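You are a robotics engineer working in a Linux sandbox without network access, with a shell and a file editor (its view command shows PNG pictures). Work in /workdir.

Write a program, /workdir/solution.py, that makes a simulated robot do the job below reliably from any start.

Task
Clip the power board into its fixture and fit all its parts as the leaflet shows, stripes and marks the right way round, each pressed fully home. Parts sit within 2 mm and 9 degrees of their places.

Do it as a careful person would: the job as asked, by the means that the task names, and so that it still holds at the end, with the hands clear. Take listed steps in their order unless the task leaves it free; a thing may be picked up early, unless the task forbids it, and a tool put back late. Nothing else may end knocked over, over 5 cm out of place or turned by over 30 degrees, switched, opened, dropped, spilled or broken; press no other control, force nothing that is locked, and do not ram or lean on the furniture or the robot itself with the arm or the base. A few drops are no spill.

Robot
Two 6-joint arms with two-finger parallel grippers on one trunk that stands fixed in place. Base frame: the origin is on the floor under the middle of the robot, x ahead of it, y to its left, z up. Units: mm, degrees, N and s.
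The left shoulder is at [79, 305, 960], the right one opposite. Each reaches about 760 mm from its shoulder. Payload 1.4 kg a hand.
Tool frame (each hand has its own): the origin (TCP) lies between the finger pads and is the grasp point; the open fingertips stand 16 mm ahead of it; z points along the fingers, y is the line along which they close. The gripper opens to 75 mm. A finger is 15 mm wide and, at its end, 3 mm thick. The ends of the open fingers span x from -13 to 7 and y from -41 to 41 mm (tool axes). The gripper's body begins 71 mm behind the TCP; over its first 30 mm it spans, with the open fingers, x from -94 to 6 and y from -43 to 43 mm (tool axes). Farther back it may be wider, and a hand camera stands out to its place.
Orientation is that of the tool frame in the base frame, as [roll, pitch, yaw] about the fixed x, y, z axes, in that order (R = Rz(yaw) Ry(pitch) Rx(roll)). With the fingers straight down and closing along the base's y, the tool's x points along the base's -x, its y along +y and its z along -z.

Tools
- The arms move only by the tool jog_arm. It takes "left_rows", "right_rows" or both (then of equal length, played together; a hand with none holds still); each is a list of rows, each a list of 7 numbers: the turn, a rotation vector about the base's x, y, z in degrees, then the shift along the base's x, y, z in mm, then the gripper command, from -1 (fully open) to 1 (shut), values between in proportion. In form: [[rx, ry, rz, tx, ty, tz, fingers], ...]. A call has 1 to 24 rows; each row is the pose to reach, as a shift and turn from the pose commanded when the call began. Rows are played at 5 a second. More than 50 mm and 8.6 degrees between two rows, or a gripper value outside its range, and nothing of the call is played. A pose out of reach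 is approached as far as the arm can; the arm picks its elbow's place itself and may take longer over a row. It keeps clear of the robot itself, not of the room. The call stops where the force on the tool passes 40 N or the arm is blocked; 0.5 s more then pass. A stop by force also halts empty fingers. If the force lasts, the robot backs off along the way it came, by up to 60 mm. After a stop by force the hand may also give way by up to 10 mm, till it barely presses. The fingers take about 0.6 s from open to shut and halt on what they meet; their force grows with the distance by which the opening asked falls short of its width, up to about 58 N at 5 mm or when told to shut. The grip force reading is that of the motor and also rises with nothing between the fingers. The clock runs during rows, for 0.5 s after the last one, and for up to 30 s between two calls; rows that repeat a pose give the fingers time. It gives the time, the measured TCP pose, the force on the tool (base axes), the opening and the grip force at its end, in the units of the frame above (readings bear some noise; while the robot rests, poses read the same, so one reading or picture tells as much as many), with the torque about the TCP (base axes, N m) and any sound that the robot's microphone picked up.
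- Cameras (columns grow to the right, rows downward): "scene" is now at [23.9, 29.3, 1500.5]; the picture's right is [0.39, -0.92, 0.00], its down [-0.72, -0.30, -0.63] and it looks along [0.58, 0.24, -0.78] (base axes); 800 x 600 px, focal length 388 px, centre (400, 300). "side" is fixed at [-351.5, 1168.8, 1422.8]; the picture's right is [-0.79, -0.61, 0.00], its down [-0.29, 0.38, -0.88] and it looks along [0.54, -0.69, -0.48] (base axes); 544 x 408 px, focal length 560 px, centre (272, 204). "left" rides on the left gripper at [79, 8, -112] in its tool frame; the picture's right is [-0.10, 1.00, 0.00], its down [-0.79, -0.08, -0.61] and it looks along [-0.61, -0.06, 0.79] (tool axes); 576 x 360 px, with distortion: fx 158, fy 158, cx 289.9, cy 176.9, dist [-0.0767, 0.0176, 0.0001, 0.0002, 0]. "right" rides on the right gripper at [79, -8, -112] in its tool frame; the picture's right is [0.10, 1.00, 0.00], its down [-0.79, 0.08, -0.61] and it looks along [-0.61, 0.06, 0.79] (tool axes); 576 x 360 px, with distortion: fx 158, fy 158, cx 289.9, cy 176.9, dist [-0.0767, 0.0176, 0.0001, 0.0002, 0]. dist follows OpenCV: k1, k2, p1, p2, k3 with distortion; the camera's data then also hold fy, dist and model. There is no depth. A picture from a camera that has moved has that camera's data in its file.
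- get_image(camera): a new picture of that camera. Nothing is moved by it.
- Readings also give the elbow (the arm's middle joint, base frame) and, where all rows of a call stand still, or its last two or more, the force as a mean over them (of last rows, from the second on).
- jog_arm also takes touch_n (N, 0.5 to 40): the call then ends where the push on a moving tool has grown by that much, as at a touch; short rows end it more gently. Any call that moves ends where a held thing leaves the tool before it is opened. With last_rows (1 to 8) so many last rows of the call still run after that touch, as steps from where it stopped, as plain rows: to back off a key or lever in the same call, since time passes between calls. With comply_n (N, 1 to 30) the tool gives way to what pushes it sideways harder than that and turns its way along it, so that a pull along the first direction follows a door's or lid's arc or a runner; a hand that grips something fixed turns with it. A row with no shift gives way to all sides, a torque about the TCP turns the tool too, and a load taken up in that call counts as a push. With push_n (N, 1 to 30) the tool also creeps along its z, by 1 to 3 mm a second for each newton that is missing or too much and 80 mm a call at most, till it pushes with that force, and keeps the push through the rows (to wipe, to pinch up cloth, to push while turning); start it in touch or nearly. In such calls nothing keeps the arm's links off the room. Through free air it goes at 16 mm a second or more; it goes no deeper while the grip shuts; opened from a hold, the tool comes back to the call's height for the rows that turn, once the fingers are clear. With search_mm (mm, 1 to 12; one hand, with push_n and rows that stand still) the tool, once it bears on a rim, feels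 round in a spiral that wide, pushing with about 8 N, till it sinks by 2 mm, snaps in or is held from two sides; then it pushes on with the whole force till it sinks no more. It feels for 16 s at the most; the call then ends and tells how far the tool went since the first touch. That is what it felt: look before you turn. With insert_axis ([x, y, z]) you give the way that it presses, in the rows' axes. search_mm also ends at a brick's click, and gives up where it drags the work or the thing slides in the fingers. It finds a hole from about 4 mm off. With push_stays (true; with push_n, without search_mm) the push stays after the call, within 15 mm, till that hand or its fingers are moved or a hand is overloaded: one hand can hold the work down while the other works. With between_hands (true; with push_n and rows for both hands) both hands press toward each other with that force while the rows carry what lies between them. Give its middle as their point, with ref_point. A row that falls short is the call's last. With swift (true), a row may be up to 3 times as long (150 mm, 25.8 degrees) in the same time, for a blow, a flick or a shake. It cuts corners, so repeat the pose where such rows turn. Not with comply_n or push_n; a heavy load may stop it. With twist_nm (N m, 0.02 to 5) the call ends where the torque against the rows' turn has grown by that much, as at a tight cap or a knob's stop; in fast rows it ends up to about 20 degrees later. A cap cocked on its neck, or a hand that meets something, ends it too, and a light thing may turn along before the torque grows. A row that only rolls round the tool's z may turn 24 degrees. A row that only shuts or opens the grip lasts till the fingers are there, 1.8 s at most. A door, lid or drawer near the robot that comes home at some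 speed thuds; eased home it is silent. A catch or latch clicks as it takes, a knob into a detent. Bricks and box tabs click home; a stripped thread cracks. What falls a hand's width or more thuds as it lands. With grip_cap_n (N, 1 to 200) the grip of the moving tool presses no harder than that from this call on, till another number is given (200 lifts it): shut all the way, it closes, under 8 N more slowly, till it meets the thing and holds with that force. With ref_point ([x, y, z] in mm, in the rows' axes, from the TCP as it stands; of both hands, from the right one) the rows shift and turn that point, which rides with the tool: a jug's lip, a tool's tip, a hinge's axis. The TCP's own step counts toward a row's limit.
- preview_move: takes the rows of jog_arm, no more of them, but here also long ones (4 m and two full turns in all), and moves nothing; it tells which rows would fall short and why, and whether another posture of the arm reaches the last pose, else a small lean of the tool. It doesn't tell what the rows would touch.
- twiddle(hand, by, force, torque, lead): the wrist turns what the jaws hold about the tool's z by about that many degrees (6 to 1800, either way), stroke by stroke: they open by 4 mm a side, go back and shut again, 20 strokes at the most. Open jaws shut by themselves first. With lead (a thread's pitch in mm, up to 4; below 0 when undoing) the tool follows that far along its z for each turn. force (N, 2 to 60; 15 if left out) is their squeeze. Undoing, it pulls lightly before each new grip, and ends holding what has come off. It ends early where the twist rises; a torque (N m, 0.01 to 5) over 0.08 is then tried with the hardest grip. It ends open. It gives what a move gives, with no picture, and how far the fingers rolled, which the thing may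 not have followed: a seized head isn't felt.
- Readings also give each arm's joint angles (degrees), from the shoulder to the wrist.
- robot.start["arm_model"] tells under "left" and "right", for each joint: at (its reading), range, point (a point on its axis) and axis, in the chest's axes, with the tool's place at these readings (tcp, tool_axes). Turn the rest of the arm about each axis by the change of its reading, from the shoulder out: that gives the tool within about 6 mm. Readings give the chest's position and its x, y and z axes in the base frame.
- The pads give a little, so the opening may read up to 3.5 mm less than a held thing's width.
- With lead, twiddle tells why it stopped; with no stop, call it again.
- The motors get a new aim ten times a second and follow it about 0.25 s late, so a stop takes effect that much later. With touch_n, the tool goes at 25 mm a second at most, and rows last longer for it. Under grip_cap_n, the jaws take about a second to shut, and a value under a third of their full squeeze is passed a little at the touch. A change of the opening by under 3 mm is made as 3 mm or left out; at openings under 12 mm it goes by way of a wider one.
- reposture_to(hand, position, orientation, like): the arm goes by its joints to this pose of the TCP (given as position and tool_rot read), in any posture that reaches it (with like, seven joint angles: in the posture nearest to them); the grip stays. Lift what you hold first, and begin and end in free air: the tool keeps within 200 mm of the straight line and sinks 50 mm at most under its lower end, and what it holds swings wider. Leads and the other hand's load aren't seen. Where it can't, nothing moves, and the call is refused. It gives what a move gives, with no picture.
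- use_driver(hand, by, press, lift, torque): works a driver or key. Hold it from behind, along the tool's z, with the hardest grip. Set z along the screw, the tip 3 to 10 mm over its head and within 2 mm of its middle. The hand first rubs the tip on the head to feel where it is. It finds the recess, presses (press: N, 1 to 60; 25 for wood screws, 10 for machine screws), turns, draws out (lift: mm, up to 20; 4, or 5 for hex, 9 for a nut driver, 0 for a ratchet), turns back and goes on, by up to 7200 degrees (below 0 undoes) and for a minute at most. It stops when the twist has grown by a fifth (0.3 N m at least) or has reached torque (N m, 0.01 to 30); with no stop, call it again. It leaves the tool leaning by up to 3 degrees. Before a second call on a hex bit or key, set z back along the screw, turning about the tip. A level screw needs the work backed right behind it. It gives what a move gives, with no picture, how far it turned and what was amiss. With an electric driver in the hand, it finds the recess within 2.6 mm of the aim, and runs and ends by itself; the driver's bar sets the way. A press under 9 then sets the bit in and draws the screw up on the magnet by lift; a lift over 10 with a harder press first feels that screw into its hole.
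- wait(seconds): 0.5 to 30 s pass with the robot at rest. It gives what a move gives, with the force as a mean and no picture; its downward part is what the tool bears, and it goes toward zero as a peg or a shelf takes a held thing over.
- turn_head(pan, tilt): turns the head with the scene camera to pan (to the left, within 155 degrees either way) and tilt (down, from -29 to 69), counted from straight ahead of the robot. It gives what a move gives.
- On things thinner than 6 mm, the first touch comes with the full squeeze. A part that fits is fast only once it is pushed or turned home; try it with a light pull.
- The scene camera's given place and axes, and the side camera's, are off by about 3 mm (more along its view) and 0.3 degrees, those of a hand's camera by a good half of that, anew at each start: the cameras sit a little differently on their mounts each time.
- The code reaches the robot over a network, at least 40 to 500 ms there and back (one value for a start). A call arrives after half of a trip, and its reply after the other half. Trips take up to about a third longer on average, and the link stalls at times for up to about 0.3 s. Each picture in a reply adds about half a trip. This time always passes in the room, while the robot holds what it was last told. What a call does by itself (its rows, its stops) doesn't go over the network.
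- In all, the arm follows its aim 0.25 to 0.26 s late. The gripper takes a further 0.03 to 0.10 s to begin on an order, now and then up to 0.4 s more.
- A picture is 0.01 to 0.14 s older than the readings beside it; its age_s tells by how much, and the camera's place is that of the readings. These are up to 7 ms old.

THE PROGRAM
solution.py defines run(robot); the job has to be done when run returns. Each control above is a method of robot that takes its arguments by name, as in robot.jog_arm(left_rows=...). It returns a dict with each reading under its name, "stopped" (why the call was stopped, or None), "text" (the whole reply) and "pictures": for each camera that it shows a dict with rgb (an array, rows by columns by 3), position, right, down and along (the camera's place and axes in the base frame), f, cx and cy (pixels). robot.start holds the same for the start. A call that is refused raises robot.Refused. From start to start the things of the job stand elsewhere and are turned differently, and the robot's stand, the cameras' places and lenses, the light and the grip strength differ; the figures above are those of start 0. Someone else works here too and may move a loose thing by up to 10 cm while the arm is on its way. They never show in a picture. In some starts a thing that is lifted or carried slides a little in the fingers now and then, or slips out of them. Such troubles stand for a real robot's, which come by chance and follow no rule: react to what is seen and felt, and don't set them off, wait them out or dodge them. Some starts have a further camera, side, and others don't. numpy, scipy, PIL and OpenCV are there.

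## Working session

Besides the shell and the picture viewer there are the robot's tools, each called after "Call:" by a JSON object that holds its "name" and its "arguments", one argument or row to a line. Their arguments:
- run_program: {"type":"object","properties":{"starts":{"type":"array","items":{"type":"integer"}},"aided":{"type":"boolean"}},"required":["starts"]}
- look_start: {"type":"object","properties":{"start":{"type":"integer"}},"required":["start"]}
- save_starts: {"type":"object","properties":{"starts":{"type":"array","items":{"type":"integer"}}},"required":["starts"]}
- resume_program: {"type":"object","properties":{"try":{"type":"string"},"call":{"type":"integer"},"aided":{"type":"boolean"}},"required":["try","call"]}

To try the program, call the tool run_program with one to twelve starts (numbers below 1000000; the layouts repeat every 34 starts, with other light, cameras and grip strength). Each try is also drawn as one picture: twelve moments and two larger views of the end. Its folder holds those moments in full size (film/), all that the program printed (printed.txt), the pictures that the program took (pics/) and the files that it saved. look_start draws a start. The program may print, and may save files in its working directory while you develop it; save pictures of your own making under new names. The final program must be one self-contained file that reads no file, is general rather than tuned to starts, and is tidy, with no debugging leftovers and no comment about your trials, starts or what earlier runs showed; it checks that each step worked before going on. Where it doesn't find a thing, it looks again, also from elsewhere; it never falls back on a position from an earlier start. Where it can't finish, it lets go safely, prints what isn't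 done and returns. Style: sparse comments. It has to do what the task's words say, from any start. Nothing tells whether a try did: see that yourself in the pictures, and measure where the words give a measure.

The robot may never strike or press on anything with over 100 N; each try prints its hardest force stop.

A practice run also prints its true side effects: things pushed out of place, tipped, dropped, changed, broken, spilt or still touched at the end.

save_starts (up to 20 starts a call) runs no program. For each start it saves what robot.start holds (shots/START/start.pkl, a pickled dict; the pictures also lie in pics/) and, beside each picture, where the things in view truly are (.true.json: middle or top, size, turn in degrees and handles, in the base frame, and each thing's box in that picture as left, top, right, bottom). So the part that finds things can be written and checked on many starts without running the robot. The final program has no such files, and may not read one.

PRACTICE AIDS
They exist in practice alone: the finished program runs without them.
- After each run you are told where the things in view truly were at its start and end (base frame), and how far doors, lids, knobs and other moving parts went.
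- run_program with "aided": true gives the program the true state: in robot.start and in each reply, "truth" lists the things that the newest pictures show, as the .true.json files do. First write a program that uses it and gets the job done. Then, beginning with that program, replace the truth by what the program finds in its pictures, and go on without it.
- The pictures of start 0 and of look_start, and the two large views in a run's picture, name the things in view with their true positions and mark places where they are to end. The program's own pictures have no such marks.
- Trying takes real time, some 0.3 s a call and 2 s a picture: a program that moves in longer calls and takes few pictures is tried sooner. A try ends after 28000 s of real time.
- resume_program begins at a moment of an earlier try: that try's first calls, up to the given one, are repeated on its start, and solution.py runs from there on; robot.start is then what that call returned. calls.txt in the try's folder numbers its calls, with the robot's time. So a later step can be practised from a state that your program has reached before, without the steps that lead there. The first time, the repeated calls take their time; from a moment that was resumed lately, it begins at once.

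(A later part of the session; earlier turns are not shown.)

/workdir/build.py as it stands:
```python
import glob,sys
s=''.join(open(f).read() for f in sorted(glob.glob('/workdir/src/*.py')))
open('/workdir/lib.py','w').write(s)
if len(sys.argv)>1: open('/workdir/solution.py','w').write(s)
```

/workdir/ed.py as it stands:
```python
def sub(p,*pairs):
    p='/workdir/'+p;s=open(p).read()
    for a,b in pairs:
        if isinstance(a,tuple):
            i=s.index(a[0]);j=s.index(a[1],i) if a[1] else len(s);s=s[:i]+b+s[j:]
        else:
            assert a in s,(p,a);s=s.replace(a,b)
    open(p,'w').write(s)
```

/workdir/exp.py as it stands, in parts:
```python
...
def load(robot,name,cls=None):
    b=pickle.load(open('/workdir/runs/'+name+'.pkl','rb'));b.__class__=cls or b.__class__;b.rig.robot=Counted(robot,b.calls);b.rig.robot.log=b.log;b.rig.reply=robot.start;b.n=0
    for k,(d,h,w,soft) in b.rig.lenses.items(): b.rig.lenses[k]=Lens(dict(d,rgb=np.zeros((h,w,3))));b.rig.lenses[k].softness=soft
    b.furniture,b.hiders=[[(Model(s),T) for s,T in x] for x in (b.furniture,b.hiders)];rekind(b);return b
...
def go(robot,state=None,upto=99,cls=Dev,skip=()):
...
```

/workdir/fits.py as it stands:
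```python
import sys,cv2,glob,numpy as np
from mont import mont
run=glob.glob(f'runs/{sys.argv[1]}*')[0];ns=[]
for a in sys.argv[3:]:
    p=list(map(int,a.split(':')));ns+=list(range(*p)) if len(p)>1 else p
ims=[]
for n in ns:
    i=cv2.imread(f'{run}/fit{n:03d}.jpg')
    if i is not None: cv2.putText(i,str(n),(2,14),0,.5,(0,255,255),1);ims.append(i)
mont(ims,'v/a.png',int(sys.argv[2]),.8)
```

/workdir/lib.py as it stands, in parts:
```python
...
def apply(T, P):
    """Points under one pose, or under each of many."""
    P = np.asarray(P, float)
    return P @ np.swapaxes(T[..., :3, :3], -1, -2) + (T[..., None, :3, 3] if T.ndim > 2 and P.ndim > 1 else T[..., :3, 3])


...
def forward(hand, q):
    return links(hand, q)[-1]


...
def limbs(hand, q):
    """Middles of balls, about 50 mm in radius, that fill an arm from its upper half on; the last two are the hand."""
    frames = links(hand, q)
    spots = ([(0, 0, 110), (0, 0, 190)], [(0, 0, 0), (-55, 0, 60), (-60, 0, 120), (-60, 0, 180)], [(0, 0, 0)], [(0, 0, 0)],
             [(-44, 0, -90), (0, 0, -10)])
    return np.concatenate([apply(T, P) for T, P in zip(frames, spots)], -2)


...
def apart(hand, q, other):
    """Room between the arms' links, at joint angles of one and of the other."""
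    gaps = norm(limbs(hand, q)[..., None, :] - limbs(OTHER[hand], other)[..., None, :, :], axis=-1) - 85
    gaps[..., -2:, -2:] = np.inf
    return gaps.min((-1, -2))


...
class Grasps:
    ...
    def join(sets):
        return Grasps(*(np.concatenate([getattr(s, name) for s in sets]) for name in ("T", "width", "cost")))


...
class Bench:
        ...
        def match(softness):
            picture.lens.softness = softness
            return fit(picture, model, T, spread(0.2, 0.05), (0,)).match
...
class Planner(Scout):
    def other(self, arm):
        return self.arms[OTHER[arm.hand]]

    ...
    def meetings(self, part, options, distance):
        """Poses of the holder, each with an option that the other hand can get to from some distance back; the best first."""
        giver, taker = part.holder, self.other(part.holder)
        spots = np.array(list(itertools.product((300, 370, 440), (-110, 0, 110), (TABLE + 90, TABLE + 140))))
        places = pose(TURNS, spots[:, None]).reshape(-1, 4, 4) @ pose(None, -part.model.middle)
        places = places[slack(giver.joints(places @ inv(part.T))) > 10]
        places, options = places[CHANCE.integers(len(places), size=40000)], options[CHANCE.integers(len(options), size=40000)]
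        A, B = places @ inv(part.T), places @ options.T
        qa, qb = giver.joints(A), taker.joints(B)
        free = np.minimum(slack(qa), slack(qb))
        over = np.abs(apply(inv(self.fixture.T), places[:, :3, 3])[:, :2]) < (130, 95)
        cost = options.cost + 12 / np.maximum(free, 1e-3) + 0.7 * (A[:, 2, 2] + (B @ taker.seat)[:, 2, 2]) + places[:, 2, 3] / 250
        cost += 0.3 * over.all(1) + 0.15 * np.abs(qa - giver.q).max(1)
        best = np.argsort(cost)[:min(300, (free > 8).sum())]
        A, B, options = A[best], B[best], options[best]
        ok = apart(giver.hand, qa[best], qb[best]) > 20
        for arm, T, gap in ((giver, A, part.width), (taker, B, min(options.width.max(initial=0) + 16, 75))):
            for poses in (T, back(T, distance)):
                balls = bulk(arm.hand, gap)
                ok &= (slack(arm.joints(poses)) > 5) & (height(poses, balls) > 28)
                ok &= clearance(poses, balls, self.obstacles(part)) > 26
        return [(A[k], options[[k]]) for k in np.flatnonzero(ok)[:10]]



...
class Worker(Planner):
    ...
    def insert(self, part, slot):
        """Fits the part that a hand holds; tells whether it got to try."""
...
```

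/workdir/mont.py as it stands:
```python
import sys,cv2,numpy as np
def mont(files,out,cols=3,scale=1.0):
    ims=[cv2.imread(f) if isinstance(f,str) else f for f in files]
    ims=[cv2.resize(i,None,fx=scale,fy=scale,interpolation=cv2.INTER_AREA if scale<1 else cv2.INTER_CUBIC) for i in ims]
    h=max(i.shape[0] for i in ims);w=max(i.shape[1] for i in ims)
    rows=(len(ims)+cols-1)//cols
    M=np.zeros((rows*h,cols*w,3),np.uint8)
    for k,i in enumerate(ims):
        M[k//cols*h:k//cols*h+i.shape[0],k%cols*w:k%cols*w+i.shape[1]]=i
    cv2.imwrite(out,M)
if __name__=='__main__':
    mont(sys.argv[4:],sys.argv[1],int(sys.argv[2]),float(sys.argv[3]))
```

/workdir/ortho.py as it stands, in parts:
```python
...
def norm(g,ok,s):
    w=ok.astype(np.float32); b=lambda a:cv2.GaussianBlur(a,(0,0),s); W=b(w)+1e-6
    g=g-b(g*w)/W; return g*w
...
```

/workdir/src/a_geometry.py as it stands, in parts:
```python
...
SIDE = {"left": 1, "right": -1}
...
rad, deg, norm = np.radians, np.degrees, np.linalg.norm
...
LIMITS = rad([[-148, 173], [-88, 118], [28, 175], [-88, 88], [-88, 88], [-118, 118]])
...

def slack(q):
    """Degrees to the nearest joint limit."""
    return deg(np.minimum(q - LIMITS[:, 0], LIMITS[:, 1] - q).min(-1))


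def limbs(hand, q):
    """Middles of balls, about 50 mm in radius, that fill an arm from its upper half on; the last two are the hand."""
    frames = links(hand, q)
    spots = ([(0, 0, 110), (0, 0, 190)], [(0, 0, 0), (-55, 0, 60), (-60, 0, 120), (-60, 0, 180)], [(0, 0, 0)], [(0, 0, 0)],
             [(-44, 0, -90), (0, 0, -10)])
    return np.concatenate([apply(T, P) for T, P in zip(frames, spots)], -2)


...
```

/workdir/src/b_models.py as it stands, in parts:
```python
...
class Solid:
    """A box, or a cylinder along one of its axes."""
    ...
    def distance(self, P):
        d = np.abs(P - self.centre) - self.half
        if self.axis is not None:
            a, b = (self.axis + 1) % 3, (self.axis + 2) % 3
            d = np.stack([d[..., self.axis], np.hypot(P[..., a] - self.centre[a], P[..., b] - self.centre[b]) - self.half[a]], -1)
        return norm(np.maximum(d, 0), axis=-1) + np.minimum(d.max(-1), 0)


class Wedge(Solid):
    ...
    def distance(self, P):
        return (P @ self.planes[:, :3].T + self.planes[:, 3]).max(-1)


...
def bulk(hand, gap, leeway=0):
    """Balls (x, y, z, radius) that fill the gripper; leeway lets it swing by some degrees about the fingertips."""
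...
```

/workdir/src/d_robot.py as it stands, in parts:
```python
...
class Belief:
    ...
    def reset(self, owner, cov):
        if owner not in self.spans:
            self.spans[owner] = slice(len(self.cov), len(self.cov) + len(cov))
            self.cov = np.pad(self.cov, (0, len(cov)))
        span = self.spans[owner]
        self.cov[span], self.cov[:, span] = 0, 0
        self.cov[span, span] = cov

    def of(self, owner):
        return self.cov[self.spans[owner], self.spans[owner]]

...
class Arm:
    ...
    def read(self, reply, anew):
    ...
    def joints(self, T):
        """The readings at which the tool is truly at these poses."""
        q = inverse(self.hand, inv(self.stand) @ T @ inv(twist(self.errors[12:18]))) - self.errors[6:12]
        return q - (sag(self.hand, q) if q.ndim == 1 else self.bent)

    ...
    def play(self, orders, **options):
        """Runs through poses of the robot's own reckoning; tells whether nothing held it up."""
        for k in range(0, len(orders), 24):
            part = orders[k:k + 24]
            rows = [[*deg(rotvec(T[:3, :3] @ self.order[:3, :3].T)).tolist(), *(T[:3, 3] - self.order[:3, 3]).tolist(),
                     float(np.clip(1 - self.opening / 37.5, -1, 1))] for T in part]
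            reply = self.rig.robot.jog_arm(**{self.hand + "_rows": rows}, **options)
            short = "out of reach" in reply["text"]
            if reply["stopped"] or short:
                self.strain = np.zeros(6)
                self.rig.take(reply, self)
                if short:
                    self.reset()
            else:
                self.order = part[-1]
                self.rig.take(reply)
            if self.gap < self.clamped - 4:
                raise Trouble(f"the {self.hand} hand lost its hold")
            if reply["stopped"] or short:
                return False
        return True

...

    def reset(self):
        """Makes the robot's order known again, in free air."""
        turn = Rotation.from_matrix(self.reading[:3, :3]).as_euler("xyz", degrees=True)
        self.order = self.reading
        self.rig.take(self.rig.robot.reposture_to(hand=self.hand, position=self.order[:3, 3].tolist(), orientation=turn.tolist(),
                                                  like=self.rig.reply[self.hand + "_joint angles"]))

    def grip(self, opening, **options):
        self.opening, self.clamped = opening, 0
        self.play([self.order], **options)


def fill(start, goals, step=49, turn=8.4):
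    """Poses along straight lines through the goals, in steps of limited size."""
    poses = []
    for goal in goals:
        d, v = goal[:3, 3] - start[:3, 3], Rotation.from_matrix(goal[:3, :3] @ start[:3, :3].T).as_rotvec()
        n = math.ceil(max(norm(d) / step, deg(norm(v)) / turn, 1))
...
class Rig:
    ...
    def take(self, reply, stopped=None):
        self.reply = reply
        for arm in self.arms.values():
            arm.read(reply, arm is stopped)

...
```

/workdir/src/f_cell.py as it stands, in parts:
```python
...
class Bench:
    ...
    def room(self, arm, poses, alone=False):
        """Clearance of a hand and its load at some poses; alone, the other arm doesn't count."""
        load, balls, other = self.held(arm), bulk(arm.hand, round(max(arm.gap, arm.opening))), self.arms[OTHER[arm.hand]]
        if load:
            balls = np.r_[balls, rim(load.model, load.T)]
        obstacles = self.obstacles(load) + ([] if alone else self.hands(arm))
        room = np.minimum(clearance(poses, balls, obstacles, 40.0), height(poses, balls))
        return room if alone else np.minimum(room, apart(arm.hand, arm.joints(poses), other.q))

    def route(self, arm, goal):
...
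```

```bash
cd /workdir && cat > t41.py <<'E'
from exp import *
import glob,re
from scipy.optimize import minimize
out=pickle.load(open(sorted(glob.glob('runs/*/out.pkl'))[-1],'rb'))
P=[];L=[]
for h,q,t in out:
    if 'row 1' in t: continue
    lab=0 if 'every row' in t else 1 if 'body' in t else -1
    if lab<0: continue
    T=forward(h,q);B=bulk(h,75)[-24:];P.append(np.r_[limbs(h,q)[4:8],apply(T,B[:,:3])]);L.append(lab)
P=np.array(P);L=np.array(L);r0=np.r_[[35]*4,B[:,3]];grp=np.r_[0,0,1,2,[3]*16,4,4,4,5,5,5,5,6]
def gap(x):
    d=Solid('black',(-75,x[0]),x[1],(x[2],x[3])).distance(P)-r0-x[4:][grp];return d.min(1),d.argmin(1)
def f(x): return np.logaddexp(0,(2*L-1)*gap(x)[0]/2).sum()+(x[4:]**2).sum()/400
for z0 in (878,800,700):
    r=minimize(f,np.r_[160,414,z0,895,np.zeros(7)],method='Powell');g,w=gap(r.x);bad=(g<0)!=(L==1);print(r.fun,r.x,bad.sum(),g[bad],grp[w[bad]])
E
python t41.py
```

```text
84.21210968061155 [165.8 445.1 806.1 862.    0.   -0.   -8.1   9.5  -8.3   8.5  -8.9] 18 [ 0.4 -4.2  0.8 -1.6 15.9 -2.6  1.9 -6.  -2.1  2.2 23.7 20.7  4.5  0.1 -4.5 -3.   2.4 46.6] [3 3 3 3 3 3 3 3 3 3 3 3 3 3 3 3 3 3]
86.88461653502195 [164.  444.1 798.9 862.3   0.   -0.   -6.1  10.5  -7.1   3.9  -5.6] 22 [ 1.2 -0.  -3.4  2.3  0.1 -0.8 16.2 -2.4  2.7 -5.9 -1.4  2.8 24.5 21.4  4.9  0.9 -0.1 -3.7 -2.2 -4.1  3.2 46.3] [3 3 3 6 3 3 3 3 3 3 3 3 3 3 3 3 6 3 3 3 3 3]
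91.50463968078635 [164.8 445.4 710.6 863.1  -0.    0.   -7.4   9.3  -8.4   0.   -8.2] 21 [  1.6  -0.3  -4.5  -3.    0.1  -0.4  16.3  -2.3   3.1  -5.8  -1.1   3.1  24.9  21.7   5.    1.3  -3.3  -1.8 -13.    3.6  46.4] [3 3 3 3 3 3 3 3 3 3 3 3 3 3 3 3 3 3 3 3 3]
```

```bash
cd /workdir && cat >> t41.py <<'E'
def gap(x):
    a=norm(np.stack([np.maximum(P[...,0]-x[0],0),np.maximum(np.abs(P[...,1])-x[1],0),np.maximum(np.abs(P[...,2]-x[2])-abs(x[4]),0)],-1),axis=-1)-x[3]
    d=a-r0-x[5:][grp];return d.min(1),d.argmin(1)
def f(x): return np.logaddexp(0,(2*L-1)*gap(x)[0]/2).sum()+(x[5:]**2).sum()/400
for x0 in ([40,400,850,120,0],[100,400,850,60,30],[40,330,850,130,0]):
    r=minimize(f,np.r_[x0,np.zeros(7)],method='Powell');g,w=gap(r.x);bad=(g<0)!=(L==1);print(r.fun,r.x,bad.sum(),g[bad])
for k in np.flatnonzero(bad&(g>8)): print(g[k],P[k,w[k]],P[k,:4].ravel())
E
python t41.py | tail -n +4
```

```text
85.98379182419295 [135.8 418.7 834.8  40.2 -16.5   0.   -1.3 -29.7   0.1 -17.7   0.2 -19.1] 19 [-2.9 -4.9  0.1 -2.3 16.2 -2.6  1.2  0.4 -1.1  3.3 22.9 21.4  5.  -5.3 -3.  -0.2  1.8 42.1  0.9]
83.95041089024534 [136.2 418.2 831.8  27.3  21.5  -0.   -0.   -5.8  12.1  -6.    3.3  -5.4] 21 [ 0.2 -2.6 -4.4  1.  -1.8 15.9 -2.9  1.7 -0.  -1.1  3.2 23.5 -0.5 21.5  4.8 -4.7 -2.7 -4.5  2.2 41.3  2. ]
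84.10416656234217 [140.6 421.3 831.   18.3  23.2  -0.   -0.   -0.8  16.7  -1.    6.3  -0.9] 21 [ 0.2 -1.3 -4.4  0.6 -1.8 16.  -2.9  1.7 -0.8 -1.1  3.2 23.5 -0.2 21.4  4.8 -4.7 -2.8 -5.1  2.2 42.1  1.5]
15.967787740126578 [202.6 131.3 888.8] [ 255.4  166.1 1126.1  279.4  149.7 1073.6  305.5  131.8 1016.8  281.9  148.   948.6]
23.495137433028344 [ 219.1 -325.1  849.3] [ 342.2 -277.1 1039.7  351.8 -276.4  980.5  362.1 -275.5  916.3  307.3 -280.   866.7]
21.433413213753564 [215.5 -40.9 869.4] [ 265.2 -103.5 1096.2  285.6  -84.  1043.3  307.6  -62.9  985.9  302.6  -67.7  912.2]
42.121139966487675 [ 203.6 -306.4  928.1] [ 241.6 -314.2 1158.2  276.6 -316.9 1109.5  314.5 -319.9 1056.8  282.1 -317.4  990.3]
```

```bash
cd /workdir && cat > e1.py <<'E'
from ed import sub
import re
sub('src/a_geometry.py',
 (('def slack(q):','def limbs'),'''def berth(hand, q):
    """Room between a hand and the space round the trunk that the robot keeps it out of."""
    balls = np.array([(x, y, -78, 35) for x in (-81, -6) for y in (-30, 30)] + [(-44, 0, -150, 36), (40, 0, -122, 30), (88, 0, -124, 22)])
    beyond = np.abs(apply(forward(hand, q), balls[:, :3]) - (0, 0, 842)) - (166, 445, 38)
    return (norm(np.maximum(beyond, 0), axis=-1) - balls[:, 3]).min(-1)


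def slack(hand, q):
    """Degrees, roughly, to the nearest joint limit or the trunk."""
    return np.minimum(deg(np.minimum(q - LIMITS[:, 0], LIMITS[:, 1] - q).min(-1)), berth(hand, q) / 2 + 2)


'''))
for f in ('f_cell','h_plan','j_job'):
    p=f'src/{f}.py';s=open(p).read()
    s=re.sub(r'slack\((\w+)\.joints',r'slack(\1.hand, \1.joints',s).replace('slack(qa)','slack(giver.hand, qa)').replace('slack(qb)','slack(taker.hand, qb)')
    open(p,'w').write(s)
sub('src/f_cell.py',('''        return room if alone else np.minimum(room, apart(arm.hand, arm.joints(poses), other.q))
''','''        q = arm.joints(poses)
        return np.min([room, berth(arm.hand, q) + 22] + ([] if alone else [apart(arm.hand, q, other.q)]), 0)
'''))
sub('src/d_robot.py',
 (('    def reset(self):\n        """Makes','    def grip'),'''    def reset(self):
        """Makes the robot's order known again, in free air; edges away from the trunk if that is refused."""
        robot = self.rig.robot
        for _ in range(4):
            self.order, turn = self.reading, Rotation.from_matrix(self.reading[:3, :3]).as_euler("xyz", degrees=True)
            try:
                return self.rig.take(robot.reposture_to(hand=self.hand, position=self.order[:3, 3].tolist(), orientation=turn.tolist(),
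                                                        like=self.rig.reply[self.hand + "_joint angles"]))
            except robot.Refused:
                away = [15, 0, 8] if berth(self.hand, self.q) < 50 else [0, 10 * SIDE[self.hand], 15]
                self.rig.take(robot.jog_arm(**{self.hand + "_rows": [[0, 0, 0, *away, self.squeeze]]}), self)

    @property
    def squeeze(self):
        return float(np.clip(1 - self.opening / 37.5, -1, 1))

'''),
 ('''*(T[:3, 3] - self.order[:3, 3]).tolist(),
                     float(np.clip(1 - self.opening / 37.5, -1, 1))] for T in part]''','''*(T[:3, 3] - self.order[:3, 3]).tolist(), self.squeeze]
                    for T in part]'''))
E
python e1.py && python build.py && cat > solution.py <<'E'
import sys; sys.path.insert(0,'/workdir')
from exp import *
def run(robot): go(robot,'033_start17/state170')
E
```

```text
(no output)
```

Call:
{"name": "resume_program", "arguments": {
  "try": "030_start17",
  "call": 170,
  "aided": true
}}

```text
start 17: the program ran to its end; ended at 2696 s after 1091 calls; force stops 0; side effects: pb mains is still touched; picture: runs/035_start17/film.png
truly, at the start (base frame, mm): power board middle [608.0, 369.0, 764.0], turned -36.0 degrees; signal header middle [605.0, -150.0, 746.0], turned 17.0 degrees; small capacitor middle [217.0, -422.0, 748.0], turned 177.0 degrees; small capacitor middle [251.0, -343.0, 748.0], turned -71.0 degrees; board relay middle [574.0, -304.0, 753.0], turned 47.0 degrees; board relay middle [525.0, -223.0, 753.0], turned -139.0 degrees; ring choke middle [318.0, 232.0, 756.0], turned -114.0 degrees; transformer middle [280.0, -301.0, 760.0], turned -69.0 degrees; three-way terminal middle [331.0, 23.0, 747.0], turned 63.0 degrees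; four-way terminal middle [442.0, -216.0, 747.0], turned 20.0 degrees; large capacitor middle [274.0, -38.0, 752.0], turned -55.0 degrees; large capacitor middle [296.0, 126.0, 752.0], turned -107.0 degrees; finned regulator middle [599.0, -404.0, 751.0], turned -30.0 degrees; cartridge fuse middle [270.0, -229.0, 745.0], turned 95.0 degrees; front right swing clip middle [402.0, -147.0, 759.0], turned to 0.0 degrees (shut 0.0, open 90.0); front left swing clip middle [435.0, 68.0, 759.0], turned to 0.0 degrees (shut 0.0, open 90.0)
truly, at the end (base frame, mm): power board middle [450.0, -44.0, 760.0], turned -99.0 degrees; signal header middle [431.0, -125.0, 757.0], turned -97.0 degrees; small capacitor middle [438.0, -75.0, 762.0], turned -100.0 degrees; small capacitor middle [435.0, -99.0, 762.0], turned 81.0 degrees; board relay middle [401.0, -56.0, 759.0], turned -98.0 degrees; board relay middle [407.0, -17.0, 759.0], turned -98.0 degrees; ring choke middle [453.0, 22.0, 763.0], turned -97.0 degrees; transformer middle [280.0, -301.0, 760.0], turned -69.0 degrees; three-way terminal middle [412.0, 25.0, 791.0], turned -99.0 degrees; four-way terminal middle [392.0, -102.0, 764.0], turned 81.0 degrees; large capacitor middle [274.0, -38.0, 752.0], turned -55.0 degrees; large capacitor middle [296.0, 126.0, 752.0], turned -107.0 degrees; finned regulator middle [599.0, -404.0, 751.0], turned -30.0 degrees; cartridge fuse middle [270.0, -229.0, 745.0], turned 95.0 degrees; front left swing clip middle [438.0, 64.0, 759.0], turned to 90.0 degrees (shut 0.0, open 90.0); back left swing clip middle [494.0, 56.0, 759.0], turned to 90.0 degrees (shut 0.0, open 90.0)
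truly, parts that move: front right swing clip turns from 0 (shut) to 90 (open) degrees: 0 at the start, 0 to 83.3 on the way, 83.3 at the end; front left swing clip turns from 0 (shut) to 90 (open) degrees: 0 at the start, 0 to 90 on the way, 90 at the end; back right swing clip turns from 0 (shut) to 90 (open) degrees: 90 at the start, 90 to 90 on the way, 90 at the end; back left swing clip turns from 0 (shut) to 90 (open) degrees: 90 at the start, 90 to 90 on the way, 90 at the end
failed fit the fuse
failed fit the three-way terminal
```

```bash
cd /workdir && R=$(ls -d runs/* | tail -1); wc -l $R/log.txt; grep -E "==|TROUBLE|FAILED|!!|plan|sits|press" $R/log.txt | cut -c1-130 | head -90
```

```text
883 runs/035_start17/log.txt
350 == 8 fit the header call 170 cpu 0
352 plan header inf None None
378 plan header 0.94 left (np.int64(24), array([ -7.3,   0. ,  21.3,   0. , 140.6,   0. ]))
408 plan header 0.26 inf None
439   press 31 [ 0.5 -0.4 31.1] [ 82.7 -11.   -3.1  -0.7   0.    0.3]
445   sits [-0.6 -0.6  0.2 -0.9  0.7  2.3]
445 == 9 fit the fuse call 224 cpu 8
454 TROUBLE the fuse is not where it was
496 plan fuse inf None None
496 TROUBLE no hand can get at the fuse
504 TROUBLE the fuse is not where it was
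538 plan fuse inf None None
538 TROUBLE no hand can get at the fuse
546 plan fuse inf None None
546 TROUBLE no hand can get at the fuse
554 plan fuse inf None None
554 TROUBLE no hand can get at the fuse
554 FAILED no hand can get at the fuse
554 == 10 fit the choke call 258 cpu 60
563 plan choke 0.39 left (np.int64(15), array([  3.8,   0. ,  26. , 178.6,   0. , -22.2]))
568 plan choke 1.16 left (np.int64(15), array([ -7. ,   0. ,  33. , 170.9,  -0. ,  56.4]))
577 TROUBLE the choke is not where it was
603 plan choke 0.38 right (np.int64(15), array([  5.9,   0. ,  25.8, 170.1,   0. , -59. ]))
630 plan choke 0.1 inf None
648 plan choke 0.13 inf None
668 plan choke 0.12 inf None
692   press 31 [ 0.3 -1.3 28.9] [-68.3 -13.4  -6.   -1.2   0.5   0.6]
697   sits [  0.7  -1.   -3.2  -2.7 -11.4  -3.8]
697 TROUBLE the choke doesn't sit right
710 plan choke 0.36 right (np.int64(15), array([  5.9,   0. ,  25.8, 170.1,   0. , -59. ]))
741 plan choke 0.12 inf None
785   press 31 [ 0.9 -0.4 30.4] [-67.7 -10.8  -5.1  -0.5  -0.1  -1.7]
791   sits [ -1.1   0.6  24.6 171.9  -8.7  42. ]
791 TROUBLE the choke doesn't sit right
805 plan choke 0.35 right (np.int64(15), array([  5.9,   0. ,  25.8, 170.1,   0. , -59. ]))
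840 plan choke 0.13 inf None
864 plan choke 0.12 inf None
883 plan choke 0.12 inf None
904 plan choke 0.12 inf None
923 plan choke 0.11 inf None
941 plan choke 0.12 inf None
962 TROUBLE the choke has to be gripped anew
965 plan choke 0.34 right (np.int64(15), array([  5.9,   0. ,  25.8, 170.1,   0. , -59. ]))
994 plan choke 0.11 inf None
1066 TROUBLE the choke doesn't go in
1075 plan choke 0.1 inf None
1100 plan choke 0.1 inf None
1126 plan choke 0.1 inf None
1154 plan choke 0.11 inf None
1214   press 31 [ 0.3  1.7 29.9] [-63.3 -10.4  -6.7  -0.8   0.2   3.1]
1220   sits [ 1.  -1.2 -0.4 -2.9 -5.5  0.7]
1220 == 11 fit the small capacitor call 562 cpu 113
1227 TROUBLE the small capacitor is not where it was
1234 plan small capacitor 3.56 right (np.int64(16), array([  -6.8,  -11.2,   -0.4,  -78.2,  -44.1, -100.1]))
1267 plan small capacitor inf 1.98 None
1308 plan small capacitor 0.21 inf None
1338   press 31 [ 1.1 -0.4 29.4] [ 33.3 -11.3  -4.3  -1.3  -1.2  -0.1]
1343   sits [ 0.7  1.4 -0.2  2.5 -3.7 18.2]
1343 TROUBLE the small capacitor doesn't sit right
1357 plan small capacitor 0.49 right (np.int64(16), array([   1.7,   -0.2,   25.4, -174.6,    9.9,   36.5]))
1376 plan small capacitor 0.11 inf None
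1402   press 31 [ 1.4  0.2 29. ] [32.8 -9.3 -8.1 -0.8 -0.  -0.5]
1407   sits [-0.1 -0.4 -0.5 -1.1  0.1 -0.5]
1407 == 12 fit the small capacitor call 664 cpu 132
1437 plan small capacitor inf None None
1474 plan small capacitor 3.2 right (np.int64(16), array([  0.8, -15.1,   4.3, -63.2, -66.4, -69.6]))
1495 plan small capacitor inf 1.87 None
1526   !! ['left hand out of reach, approached as far as the arm can: row 13 (row 13: the arm would meet the other arm; short by 1
1541 plan small capacitor 0.15 inf None
1563 plan small capacitor 0.16 inf None
1593   press 31 [-1.4  0.5 29.7] [ 57.2 -10.6  -5.2   0.1   0.8 179.9]
1599   sits [ 1.4 -0.3  2.1  2.2  4.7 58.4]
1599 TROUBLE the small capacitor doesn't sit right
1611 plan small capacitor 0.53 right (np.int64(16), array([ -4.9,  -0.4,  22.8,  -6.3, 144.6,   2. ]))
1632 plan small capacitor 0.16 inf None
1706 TROUBLE the small capacitor doesn't go in
1712 plan small capacitor 0.16 inf None
1731 plan small capacitor 0.15 inf None
1747 plan small capacitor 0.15 inf None
1759 plan small capacitor 0.17 inf None
1781   press 31 [-0.1 -0.2 29.5] [  56.4  -11.9   -5.7   -0.1   -1.2 -179.7]
1787   sits [ 0.5  0.4 -0.5 -0.   2.4 -4.4]
1787 == 13 fit the relay call 843 cpu 182
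1793 plan relay 0.41 right (np.int64(13), array([  4. ,   0. ,  23.9, 174.9,   0. , -42.7]))
1814 plan relay 0.13 inf None
1843   press 31 [-0.2  1.1 30.2] [-19.7 -49.2  -5.6  -0.6  -0.1   0.1]
1848   sits [ 0.9 -0.7 -0.5 -1.7 -0.8  0.6]
1848 == 14 fit the relay call 877 cpu 187
1854 plan relay inf None None
1887 plan relay 0.45 right (np.int64(13), array([  2.9,   0. ,  22.9, 179.8,   0. ,  -9.3]))
```

```bash
cd /workdir && cat > lg.py <<'E'
import sys,glob,re
run=sorted(glob.glob(f'runs/{sys.argv[1]}*'))[0] if not glob.glob(f'runs/{sys.argv[1]}') else f'runs/{sys.argv[1]}';a,b=map(float,sys.argv[2:4]);drop=sys.argv[4] if len(sys.argv)>4 else 'board 0|fixture 0|furn'
dabs=[]
for l in open(run+'/log.txt'):
    m=re.match(r'(\d+) ',l)
    if m: t=int(m[1])
    if not a<=t<=b or re.search(drop,l): continue
    l=re.sub(r'\s+',' ',l).replace('[ ','[').replace('np.int64','').replace('array','').replace('. ',' ').replace('.]',']').replace('-0 ','0 ').replace(', ',',').replace(' 0.',' .').replace('-0.','-.')
    if ' dab ' in l: dabs.append(l);continue
    if dabs: print(dabs[-1],'z:',' '.join(d.split(']')[1].split()[-1] for d in dabs[:-1]));dabs=[]
    print(l[:170])
E
python lg.py 035 445 504; python lg.py 035 554 700
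```

```text
445 weigh 2 [(0,0,329),(1,0,328)] 
445 see 17 l header .95 331 .97 [-1 -1 0 -1 1 2] |T 1 1 0 y-1 t1 
445 sits [-.6 -.6 .2 -.9 .7 2.3] 
445 == 9 fit the fuse call 224 cpu 8 
454 see 18 r fuse .37 120 .57 [0 0 0 0 0 0] |T -2 -1 2 y-178 t24 
454 see 19 r fuse .39 139 .59 [0 0 0 0 0 0] |T -2 -1 2 y-178 t24 
454 TROUBLE the fuse is not where it was 
479 ident 21 [270.9 -235.9] header 6 m0.34 p0.42 | fuse 214 m0.55 p0.48 | 
484 ident 22 [371.1 -171.2] header 178 m0.85 p0.08 | 
489 ident 23 [489.5 -187.6] regulato -90 m0.24 p0.08 | fuse 180 m0.75 p0.71 | 
489 weigh 3 [(0,0,101),(1,0,2),(2,0,-26)] 
496 see 24 r fuse .33 -39 -.45 [0 0 0 0 0 0] |T 260 68 -1 y-177 t69 
496 see 25 r fuse .37 -26 .55 [0 0 0 0 0 0] |T 260 68 -1 y-177 t69 
496 weigh 1 [(0,0,151)] 
496 plan fuse inf None None 
496 TROUBLE no hand can get at the fuse 
504 see 26 r fuse .29 -98 -.28 [0 0 0 0 0 0] |T 253 45 -4 y-31 t67 
504 see 27 r fuse .0 0 .0 [0 0 0 0 0 0] |T 253 45 -4 y-31 t67 
504 TROUBLE the fuse is not where it was 
554 see 35 r fuse .32 -124 .05 [0 0 0 0 0 0] |T 266 45 -6 y-40 t41 
554 see 36 r fuse .48 22 .34 [0 0 0 0 0 0] |T 266 45 -6 y-40 t41 
554 weigh 2 [(0,0,40),(1,0,-317)] 
554 plan fuse inf None None 
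554 TROUBLE no hand can get at the fuse 
554 FAILED no hand can get at the fuse 
554 == 10 fit the choke call 258 cpu 60 
563 see 37 l choke .47 22 .79 [0 0 0 0 0 0] |T 0 1 1 y1 t2 
563 see 38 l choke .52 49 .8 [0 0 0 0 0 0] |T 0 1 1 y1 t2 
563 weigh 3 [(0,0,60),(2,0,16),(1,0,13)] 
563 plan choke .39 left ((15),([3.8,0 ,26 ,178.6,0 ,-22.2])) 
568 see 39 l choke .65 0 .72 [0 0 0 0 0 0] |T 1 0 1 y-2 t8 
568 see 40 l choke .55 -3 .76 [0 0 0 0 0 0] |T 1 0 1 y-2 t8 
568 weigh 4 [(0,0,93),(3,0,42),(1,0,27),(2,0,-7)] 
568 plan choke 1.16 left ((15),([-7 ,0 ,33 ,170.9,0 ,56.4])) 
572 see 41 l choke .61 81 .64 [-2 -1 -3 -1 9 3] |T 3 6 -4 y-170 t95 
577 see 42 l choke .58 27 .23 [0 0 0 0 0 0] |T 3 6 -4 y-170 t95 
577 TROUBLE the choke is not where it was 
598 ident 44 [323.8 230 ] choke 1206 m0.73 p0.88 | 
598 weigh 5 [(0,0,435),(2,0,85),(3,0,46),(1,0,30)] 
603 see 45 l choke .58 173 .87 [0 -1 -2 -1 0 3] |T -1 3 1 y3 t1 
603 plan choke .38 right ((15),([5.9,0 ,25.8,170.1,0 ,-59 ])) 
616 see 46 r choke .79 191 .82 [-3 -1 0 -1 0 0] |T 0 6 1 y3 t2 
617 see 47 r choke .73 156 .74 [1 0 1 0 0 -1] |T 0 6 2 y2 t2 
621 seize right True 13.5 15 [0 .2 0 .1 0 .1] 
630 see 49 l choke .69 60 .36 [2 -2 3 -1 0 2] |T 1 2 3 y0 t1 
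630 see 50 r choke .85 50 .78 [0 0 0 0 0 0] |T 1 2 4 y0 t1 
630 gauged [5.1 -.2 24.3 -169.4 1.9 57.8] moved [0.7 -.2 2 -.5 .6 1.5] 
630 plan choke .1 inf None 
638 see 52 r choke .76 58 .84 |T 1 4 -2 y1 t-1 
638 shift 2.51 
648 see 55 l choke .86 452 .81 [4 0 1 0 0 0] |T 0 0 0 y-1 t0 
648 see 56 r choke .83 6 .9 [0 0 1 0 0 0] |T 1 -1 0 y0 t0 
648 gauged [1.8 -.3 22.7 -169.3 1.3 58.7] moved [3.3 .1 1.5 .1 -.5 -.4] 
648 plan choke .13 inf None 
660 see 58 r choke .66 35 .8 |T 0 1 1 y1 t-1 
660 shift 2.46 
668 see 60 l choke .53 13 .6 [1 -1 -1 0 4 0] |T 1 -1 1 y0 t4 
668 see 61 r choke .61 14 .76 [1 0 -1 0 -1 0] |T 1 -2 0 y0 t3 
668 gauged [-1.2 0 23.6 -170.6 .4 55.5] moved [2.1 -.3 -1 0 2.2 -.6] 
668 plan choke .12 inf None 
675 see 63 r choke .63 14 .78 |T 0 -1 0 y0 t-3 
675 shift 1.47 
682 dab 0 [0 0] [-.5 -1.5 -1.3] .0  z: .5
692 press 31 [0.3 -1.3 28.9] [-68.3 -13.4 -6 -1.2 .5 .6] 
697 see 66 r choke .6 97 .71 [1 -1 -3 -3 -11 -4] |T 0 1 -2 y-3 t12 
697 sits [0.7 -1 -3.2 -2.7 -11.4 -3.8] 
697 TROUBLE the choke doesn't sit right 
```

```bash
cd /workdir && rm -f v/* && python fits.py 035 3 18 21 23 37 39 41 44 45 46 49 55 66
```

```text
(no output)
```

View /workdir/v/a.png

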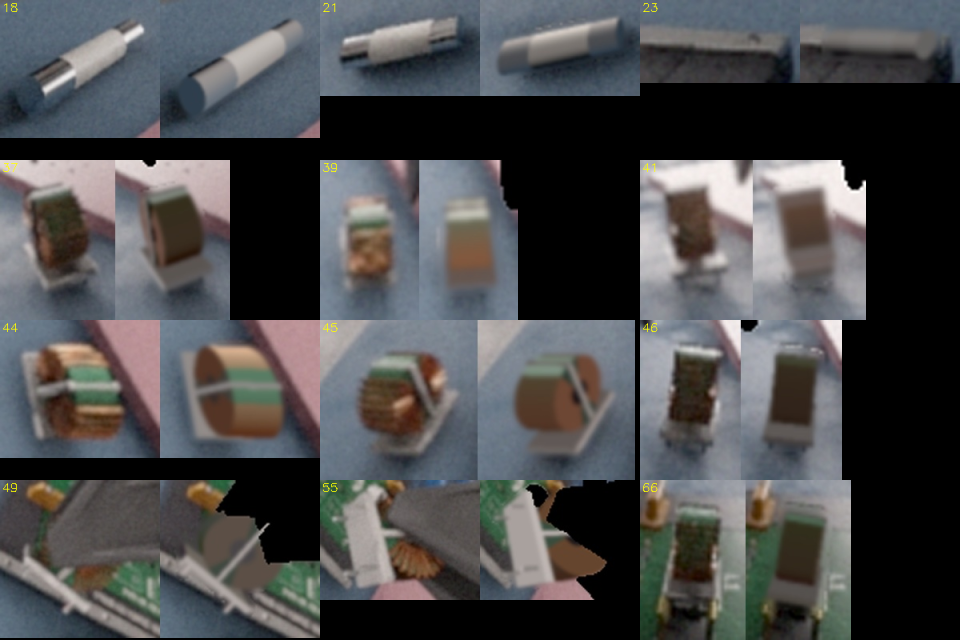

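```bash
cd /workdir && python lg.py 035 1220 1345; echo; python lg.py 035 1935 2330
```

```text
1220 see 163 r choke .53 51 .6 [1 -1 0 -3 -5 1] |T 0 -1 1 y-1 t6 
1220 sits [1 -1.2 -.4 -2.9 -5.5 .7] 
1220 == 11 fit the small capacitor call 562 cpu 113 
1227 weigh 19 [(0,0,15),(7,-11,14),(13,-20,0),(15,-21,0)] 
1227 see 164 r small cap .66 11 -1.84 [0 0 0 0 0 0] |T -7 -3 2 y-51 t16 
1227 see 165 r small cap .88 68 -.04 [0 0 0 0 0 0] |T -7 -3 2 y-51 t16 
1227 TROUBLE the small capacitor is not where it was 
1234 weigh 4 [(0,0,326),(2,-12,275),(1,-7,37),(3,-27,-15)] 
1234 see 166 r small cap .9 314 .88 [-3 -1 2 1 15 -18] |T -5 -4 0 y-14 t6 
1234 plan small capacitor 3.56 right ((16),([-6.8,-11.2,-.4,-78.2,-44.1,-100.1])) 
1246 see 167 r small cap .82 89 .82 [0 0 -1 -2 -9 -2] |T -3 -3 0 y-5 t5 
1249 see 168 r small cap .81 120 .89 [1 0 0 0 -2 -2] |T -3 -3 0 y-3 t5 
1254 seize right True 14.4 16 [0 0 0 0 0 0] 
1267 see 170 l small cap .83 267 .91 [0 0 -1 5 -3 1] |T 2 -1 -1 y0 t-1 
1267 see 171 r small cap .84 84 .83 [0 1 2 0 0 0] |T 0 1 0 y0 t-1 
1267 gauged [-8.2 -13.8 -.2 -84.4 -46.9 -97.5] moved [0.4 1.6 1.2 5.1 -2.9 .9] 
1267 plan small capacitor inf 1.98 None 
1279 see 173 r small cap .87 169 .9 |T 0 1 -1 y0 t-1 
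1279 shift .26 
1279 see 175 l small cap .94 109 .94 [0 -1 0 0 0 0] |T 1 0 0 y0 t-1 
1284 see 177 l small cap .91 106 .93 [0 0 0 0 0 0] |T 1 0 0 y0 t-1 
1289 see 179 l small cap .89 109 .92 [0 0 0 0 0 0] |T 1 0 0 y0 t0 
1296 seize left True 14.6 16 [-.2 0 0 -.1 0 .1] 
1308 see 182 r small cap .75 44 .87 [-1 1 0 0 0 -1] |T 1 0 1 y-1 t0 
1308 see 183 l small cap .84 30 .7 [0 0 1 0 0 0] |T 1 1 1 y-1 t-1 
1308 gauged [1 -.6 27.9 172.8 -32.1 23.9] moved [-1 .4 1.3 -.2 .3 -.6] 
1308 plan small capacitor .21 inf None 
1317 see 185 l small cap .81 58 .92 |T 1 1 2 y-1 t-1 
1317 shift 1.46 
1328 dab 1 [0.2 1.1] [2.2 -1.7 .1] .0  z: 6.2 .7
1338 press 31 [1.1 -.4 29.4] [33.3 -11.3 -4.3 -1.3 -1.2 -.1] 
1343 weigh 12 [(1,0,104),(0,0,104),(11,0,101),(10,0,96)] 
1343 see 188 l small cap .89 102 .91 [1 1 0 1 -4 -12] |T 2 -1 0 y19 t4 
1343 sits [0.7 1.4 -.2 2.5 -3.7 18.2] 
1343 TROUBLE the small capacitor doesn't sit right 

1936 press 31 [0 1.4 28.7] [20.1 -49.3 -6.4 -.9 -.5 .1] 
1942 weigh 2 [(0,0,126),(1,0,51)] 
1942 see 297 r relay .83 126 .84 [2 -1 0 -1 -2 0] |T 0 -1 1 y0 t2 
1942 sits [1.7 -.5 -.4 -.9 -2 .4] 
1942 == 15 fit the four-way terminal call 926 cpu 198 
1946 weigh 4 [(2,-55,164),(0,0,-6),(1,-58,-38),(3,-5,-234)] 
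1946 see 298 r four-way .72 165 .66 [0 1 0 6 0 -2] |T 2 -7 0 y180 t-2 
1946 plan four-way terminal 2.07 right ((40),([0 ,13.1,13.8,72.4,-72.4,67.2])) 
1957 see 299 r four-way .85 243 .95 [0 0 1 0 0 0] |T 2 -6 0 y180 t-2 
1959 see 300 r four-way .84 252 .94 [0 0 0 0 0 0] |T 2 -6 0 y180 t-2 
1963 seize right True 39.1 40 [0 0 0 0 -.1 0 ] 
1971 see 303 l four-way .75 4 .89 [1 2 -1 3 -1 -1] |T 4 -4 -3 y179 t-78 
1971 see 304 r four-way .91 92 .92 [0 -1 1 0 1 0] |T 4 -3 -2 y179 t-78 
1971 gauged [-.4 12.5 13.5 70.4 -69 69.1] moved [0.4 1.1 .4 3.6 -.5 -.7] 
1971 plan four-way terminal inf 1.54 None 
1983 see 306 r four-way .8 122 .9 |T 3 -3 -2 y179 t-77 
1983 shift .51 
1983 see 308 l four-way .89 100 .94 [0 -1 0 0 0 0] |T 3 -2 -3 y179 t-76 
1987 see 310 l four-way .88 92 .93 [0 0 0 0 0 0] |T 3 -2 -3 y179 t-77 
1990 see 312 l four-way .86 56 .88 [0 0 0 0 0 0] |T 3 -2 -3 y179 t-77 
1995 seize left True 13.3 14 [0.2 .2 0 .1 -.1 .1] 
2004 see 315 r four-way .78 394 .92 [-1 0 0 0 0 0] |T 4 0 -3 y-180 t-104 
2004 see 316 l four-way .83 66 .91 [0 0 0 0 1 0] |T 4 0 -2 y-180 t-104 
2004 gauged [-5.1 -.3 22 .5 157.9 0 ] moved [-.5 .3 .4 -.1 .7 .3] 
2004 plan four-way terminal .22 inf None 
2012 see 318 l four-way .84 55 .92 |T 0 0 -4 y-180 t-180 
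2012 shift .82 
2019 dab 0 [0 0] [-.1 .8 .3] .0  z: 2.8
2029 press 31 [0.9 -.9 32 ] [62.8 -47.8 -3.3 -.6 .3 -.4] 
2034 weigh 2 [(0,0,235),(1,0,235)] 
2034 see 321 l four-way .91 232 .95 [-2 1 2 1 5 -1] |T 0 1 -3 y180 t-174 
2034 sits [-1.7 1.1 2.3 1.2 5.4 -.6] 
2034 TROUBLE the four-way terminal doesn't sit right 
2047 weigh 2 [(1,0,37),(0,0,11)] 
2047 see 322 r four-way .66 68 .79 [0 -2 -2 -6 3 3] |T 1 2 -5 y2 t-173 
2047 plan four-way terminal 1.42 right ((14),([-1.7,0 ,28.4,175.9,0 ,38.2])) 
2053 weigh 2 [(0,0,259),(1,-26,263)] 
2053 see 323 r four-way .92 234 .88 [-1 0 1 0 0 -1] |T 1 0 -4 y1 t-173 
2056 see 324 r four-way .9 222 .87 [0 0 0 0 0 0] |T 1 1 -4 y1 t-173 
2060 seize right True 13.3 14 [0 .1 0 .1 0 .1] 
2071 weigh 2 [(1,-22,289),(0,0,74)] 
2071 see 327 l four-way .87 294 .93 [2 1 0 0 -2 3] |T 3 4 -1 y-178 t-85 
2071 see 328 r four-way .84 58 .83 [-1 0 0 0 0 -2] |T 3 4 -2 y-179 t-85 
2086 see 330 l four-way .72 490 .92 [0 -3 1 -12 -1 0] |T 1 4 3 y-179 t-8 
2086 see 331 r four-way .71 -34 .66 [0 0 0 0 0 0] |T 1 4 3 y-179 t-8 
2086 see 332 r four-way .76 -24 .57 [0 0 0 0 0 0] |T 1 4 3 y-179 t-8 
2108 see 334 l four-way .67 161 .97 [-1 2 -1 4 1 0] |T 1 4 -1 y-177 t-58 
2108 see 335 r four-way .92 34 .82 [0 0 0 0 0 -1] |T 2 4 0 y-178 t-58 
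2108 gauged [2 -1.4 28.5 .7 -153.5 -10 ] moved [-.7 2.2 -.2 -2.9 11.2 -178.6] 
2108 plan four-way terminal inf 2.83 None 
2123 see 336 r four-way .87 31 .74 |T 1 6 0 y-179 t-14 
2123 shift .88 
2123 see 337 l four-way .83 52 .85 [0 1 0 1 0 0] |T 1 6 1 y-178 t-14 
2125 see 338 l four-way .82 37 .76 [0 0 -1 0 0 0] |T 1 6 1 y-178 t-14 
2128 see 339 l four-way .79 60 .74 [0 0 0 0 0 0] |T 1 7 1 y-178 t-14 
2135 seize left True 38.8 40 [-1.1 -.9 .1 -.1 0 0 ] 
2147 see 341 r four-way .72 128 .95 [-2 0 5 4 -1 -1] |T 0 4 2 y-179 t42 
2147 see 342 l four-way .73 116 .64 [0 0 0 1 0 0] |T 0 4 2 y-180 t42 
2147 gauged [-.4 10.1 -8.2 32.9 34.2 -85.4] moved [0.2 -1.5 3.4 5.3 -.7 -.3] 
2147 plan four-way terminal inf 1.52 None 
2153 see 344 l four-way .75 200 .68 |T 2 4 1 y-180 t39 
2153 shift .86 
2153 see 346 r four-way .88 108 .96 [0 1 0 0 0 0] |T 1 4 1 y-180 t39 
2155 see 348 r four-way .81 99 .97 [0 0 0 0 0 0] |T 1 4 2 y180 t39 
2157 see 350 r four-way .83 90 .97 [0 0 0 0 0 0] |T 1 4 2 y180 t39 
2161 seize right True 13.1 14 [0.3 1.4 0 -.2 0 .1] 
2182 see 353 l four-way .74 272 .8 [0 0 5 1 -1 1] |T 2 0 2 y-179 t-45 
2182 see 354 r four-way .45 7 .71 [0 0 0 0 0 0] |T 2 0 2 y-179 t-45 
2182 see 355 r four-way .75 80 .96 [-1 0 -7 0 -4 -1] |T 0 7 -1 y-176 t-44 
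2182 gauged [7.2 .3 24.7 158.7 -1 -83.5] moved [-.9 0 -3 .8 -5 .3] 
2182 plan four-way terminal .17 inf None 
2188 see 357 r four-way .68 61 .95 |T 1 2 -7 y-180 t-176 
2188 shift .6 
2194 dab 0 [0 0] [2.4 -1.2 -.5] .0  z: .3
2204 press 31 [0.9 3.3 28.7] [65.7 -52.5 -4.7 -.8 .1 .6] 
2209 weigh 2 [(0,0,71),(1,0,63)] 
2209 see 360 r four-way .75 72 .89 [1 -2 0 0 0 0] |T 1 1 -5 y-179 t-180 
2209 sits [1.1 -2.2 -.3 .1 .1 .1] 
2209 == 16 fit the three-way terminal call 1064 cpu 230 
2220 weigh 2 [(0,0,160),(1,-7,51)] 
2220 see 361 l three-way .89 157 .74 [-1 0 0 0 0 -1] |T 2 0 1 y-1 t0 
2220 plan three-way terminal 2.23 right ((30),([0 ,14.3,6 ,63.1,-63.1,73.1])) 
2239 see 362 r three-way .76 111 .96 [0 0 1 1 0 0] |T 3 -1 1 y0 t1 
2240 see 363 r three-way .78 114 .96 [0 0 0 1 0 0] |T 3 -1 1 y-1 t1 
2244 seize right True 29.3 30 [-.2 0 0 0 .2 -.2] 
2258 see 365 l three-way .7 70 .76 [-1 0 -2 -3 1 0] |T -1 1 1 y-1 t-1 
2258 see 366 r three-way .78 103 .94 [0 0 0 1 0 0] |T -1 0 1 y-2 t-1 
2258 gauged [0.2 13.8 8.3 64 -64.7 72.2] moved [-.2 .6 -1.5 -1.8 .2 .4] 
2258 plan three-way terminal inf 1.7 None 
2273 see 368 r three-way .84 58 .73 |T -1 0 0 y0 t-1 
2273 shift .77 
2273 see 370 l three-way .61 4 .33 [0 0 0 0 0 0] |T -1 0 0 y0 t-1 
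2289 see 373 l three-way .51 -43 .8 [0 0 0 0 0 0] |T 0 0 1 y2 t0 
2289 see 374 l three-way .51 -40 .8 [0 0 0 0 0 0] |T 0 0 1 y2 t0 
2295 see 377 l three-way .78 114 .85 [0 -1 0 -4 1 0] |T -1 1 2 y2 t-2 
2295 see 378 r three-way .79 31 .8 [0 0 1 0 -1 0] |T -1 1 2 y1 t-3 
2295 gauged [0.4 14.1 8.5 67.4 -67.9 70.8] moved [-.4 -.9 .9 -4.3 .3 -.5] 
2295 plan three-way terminal inf 1.77 None 
2308 see 380 r three-way .67 6 .74 |T -1 1 1 y1 t-5 
2308 shift 1.68 
2308 see 382 l three-way .76 71 .67 [-1 1 0 0 0 0] |T 0 1 1 y1 t-5 
2310 see 384 l three-way .74 89 .64 [0 0 0 0 0 0] |T 0 1 2 y1 t-5 
2312 see 386 l three-way .81 64 .7 [0 0 0 0 0 0] |T 0 1 2 y1 t-5 
2319 seize left True 13.1 14 [1.2 .2 .1 .1 -.2 -.1] 
2329 see 389 r three-way .86 180 .9 [1 0 -1 1 0 0] |T 0 1 0 y0 t-2 
2329 see 390 l three-way .83 59 .67 [0 1 0 0 1 0] |T 0 0 0 y1 t-2 
2329 gauged [-5 -.7 22.2 .3 160 -.6] moved [0.9 .9 -.6 .4 .4 .3] 
2329 plan three-way terminal .19 inf None 
```

```bash
cd /workdir && rm -f v/* && python fits.py 035 3 298 299 315 321 327 330 353 361 365 377 389 390
```

```text
(no output)
```

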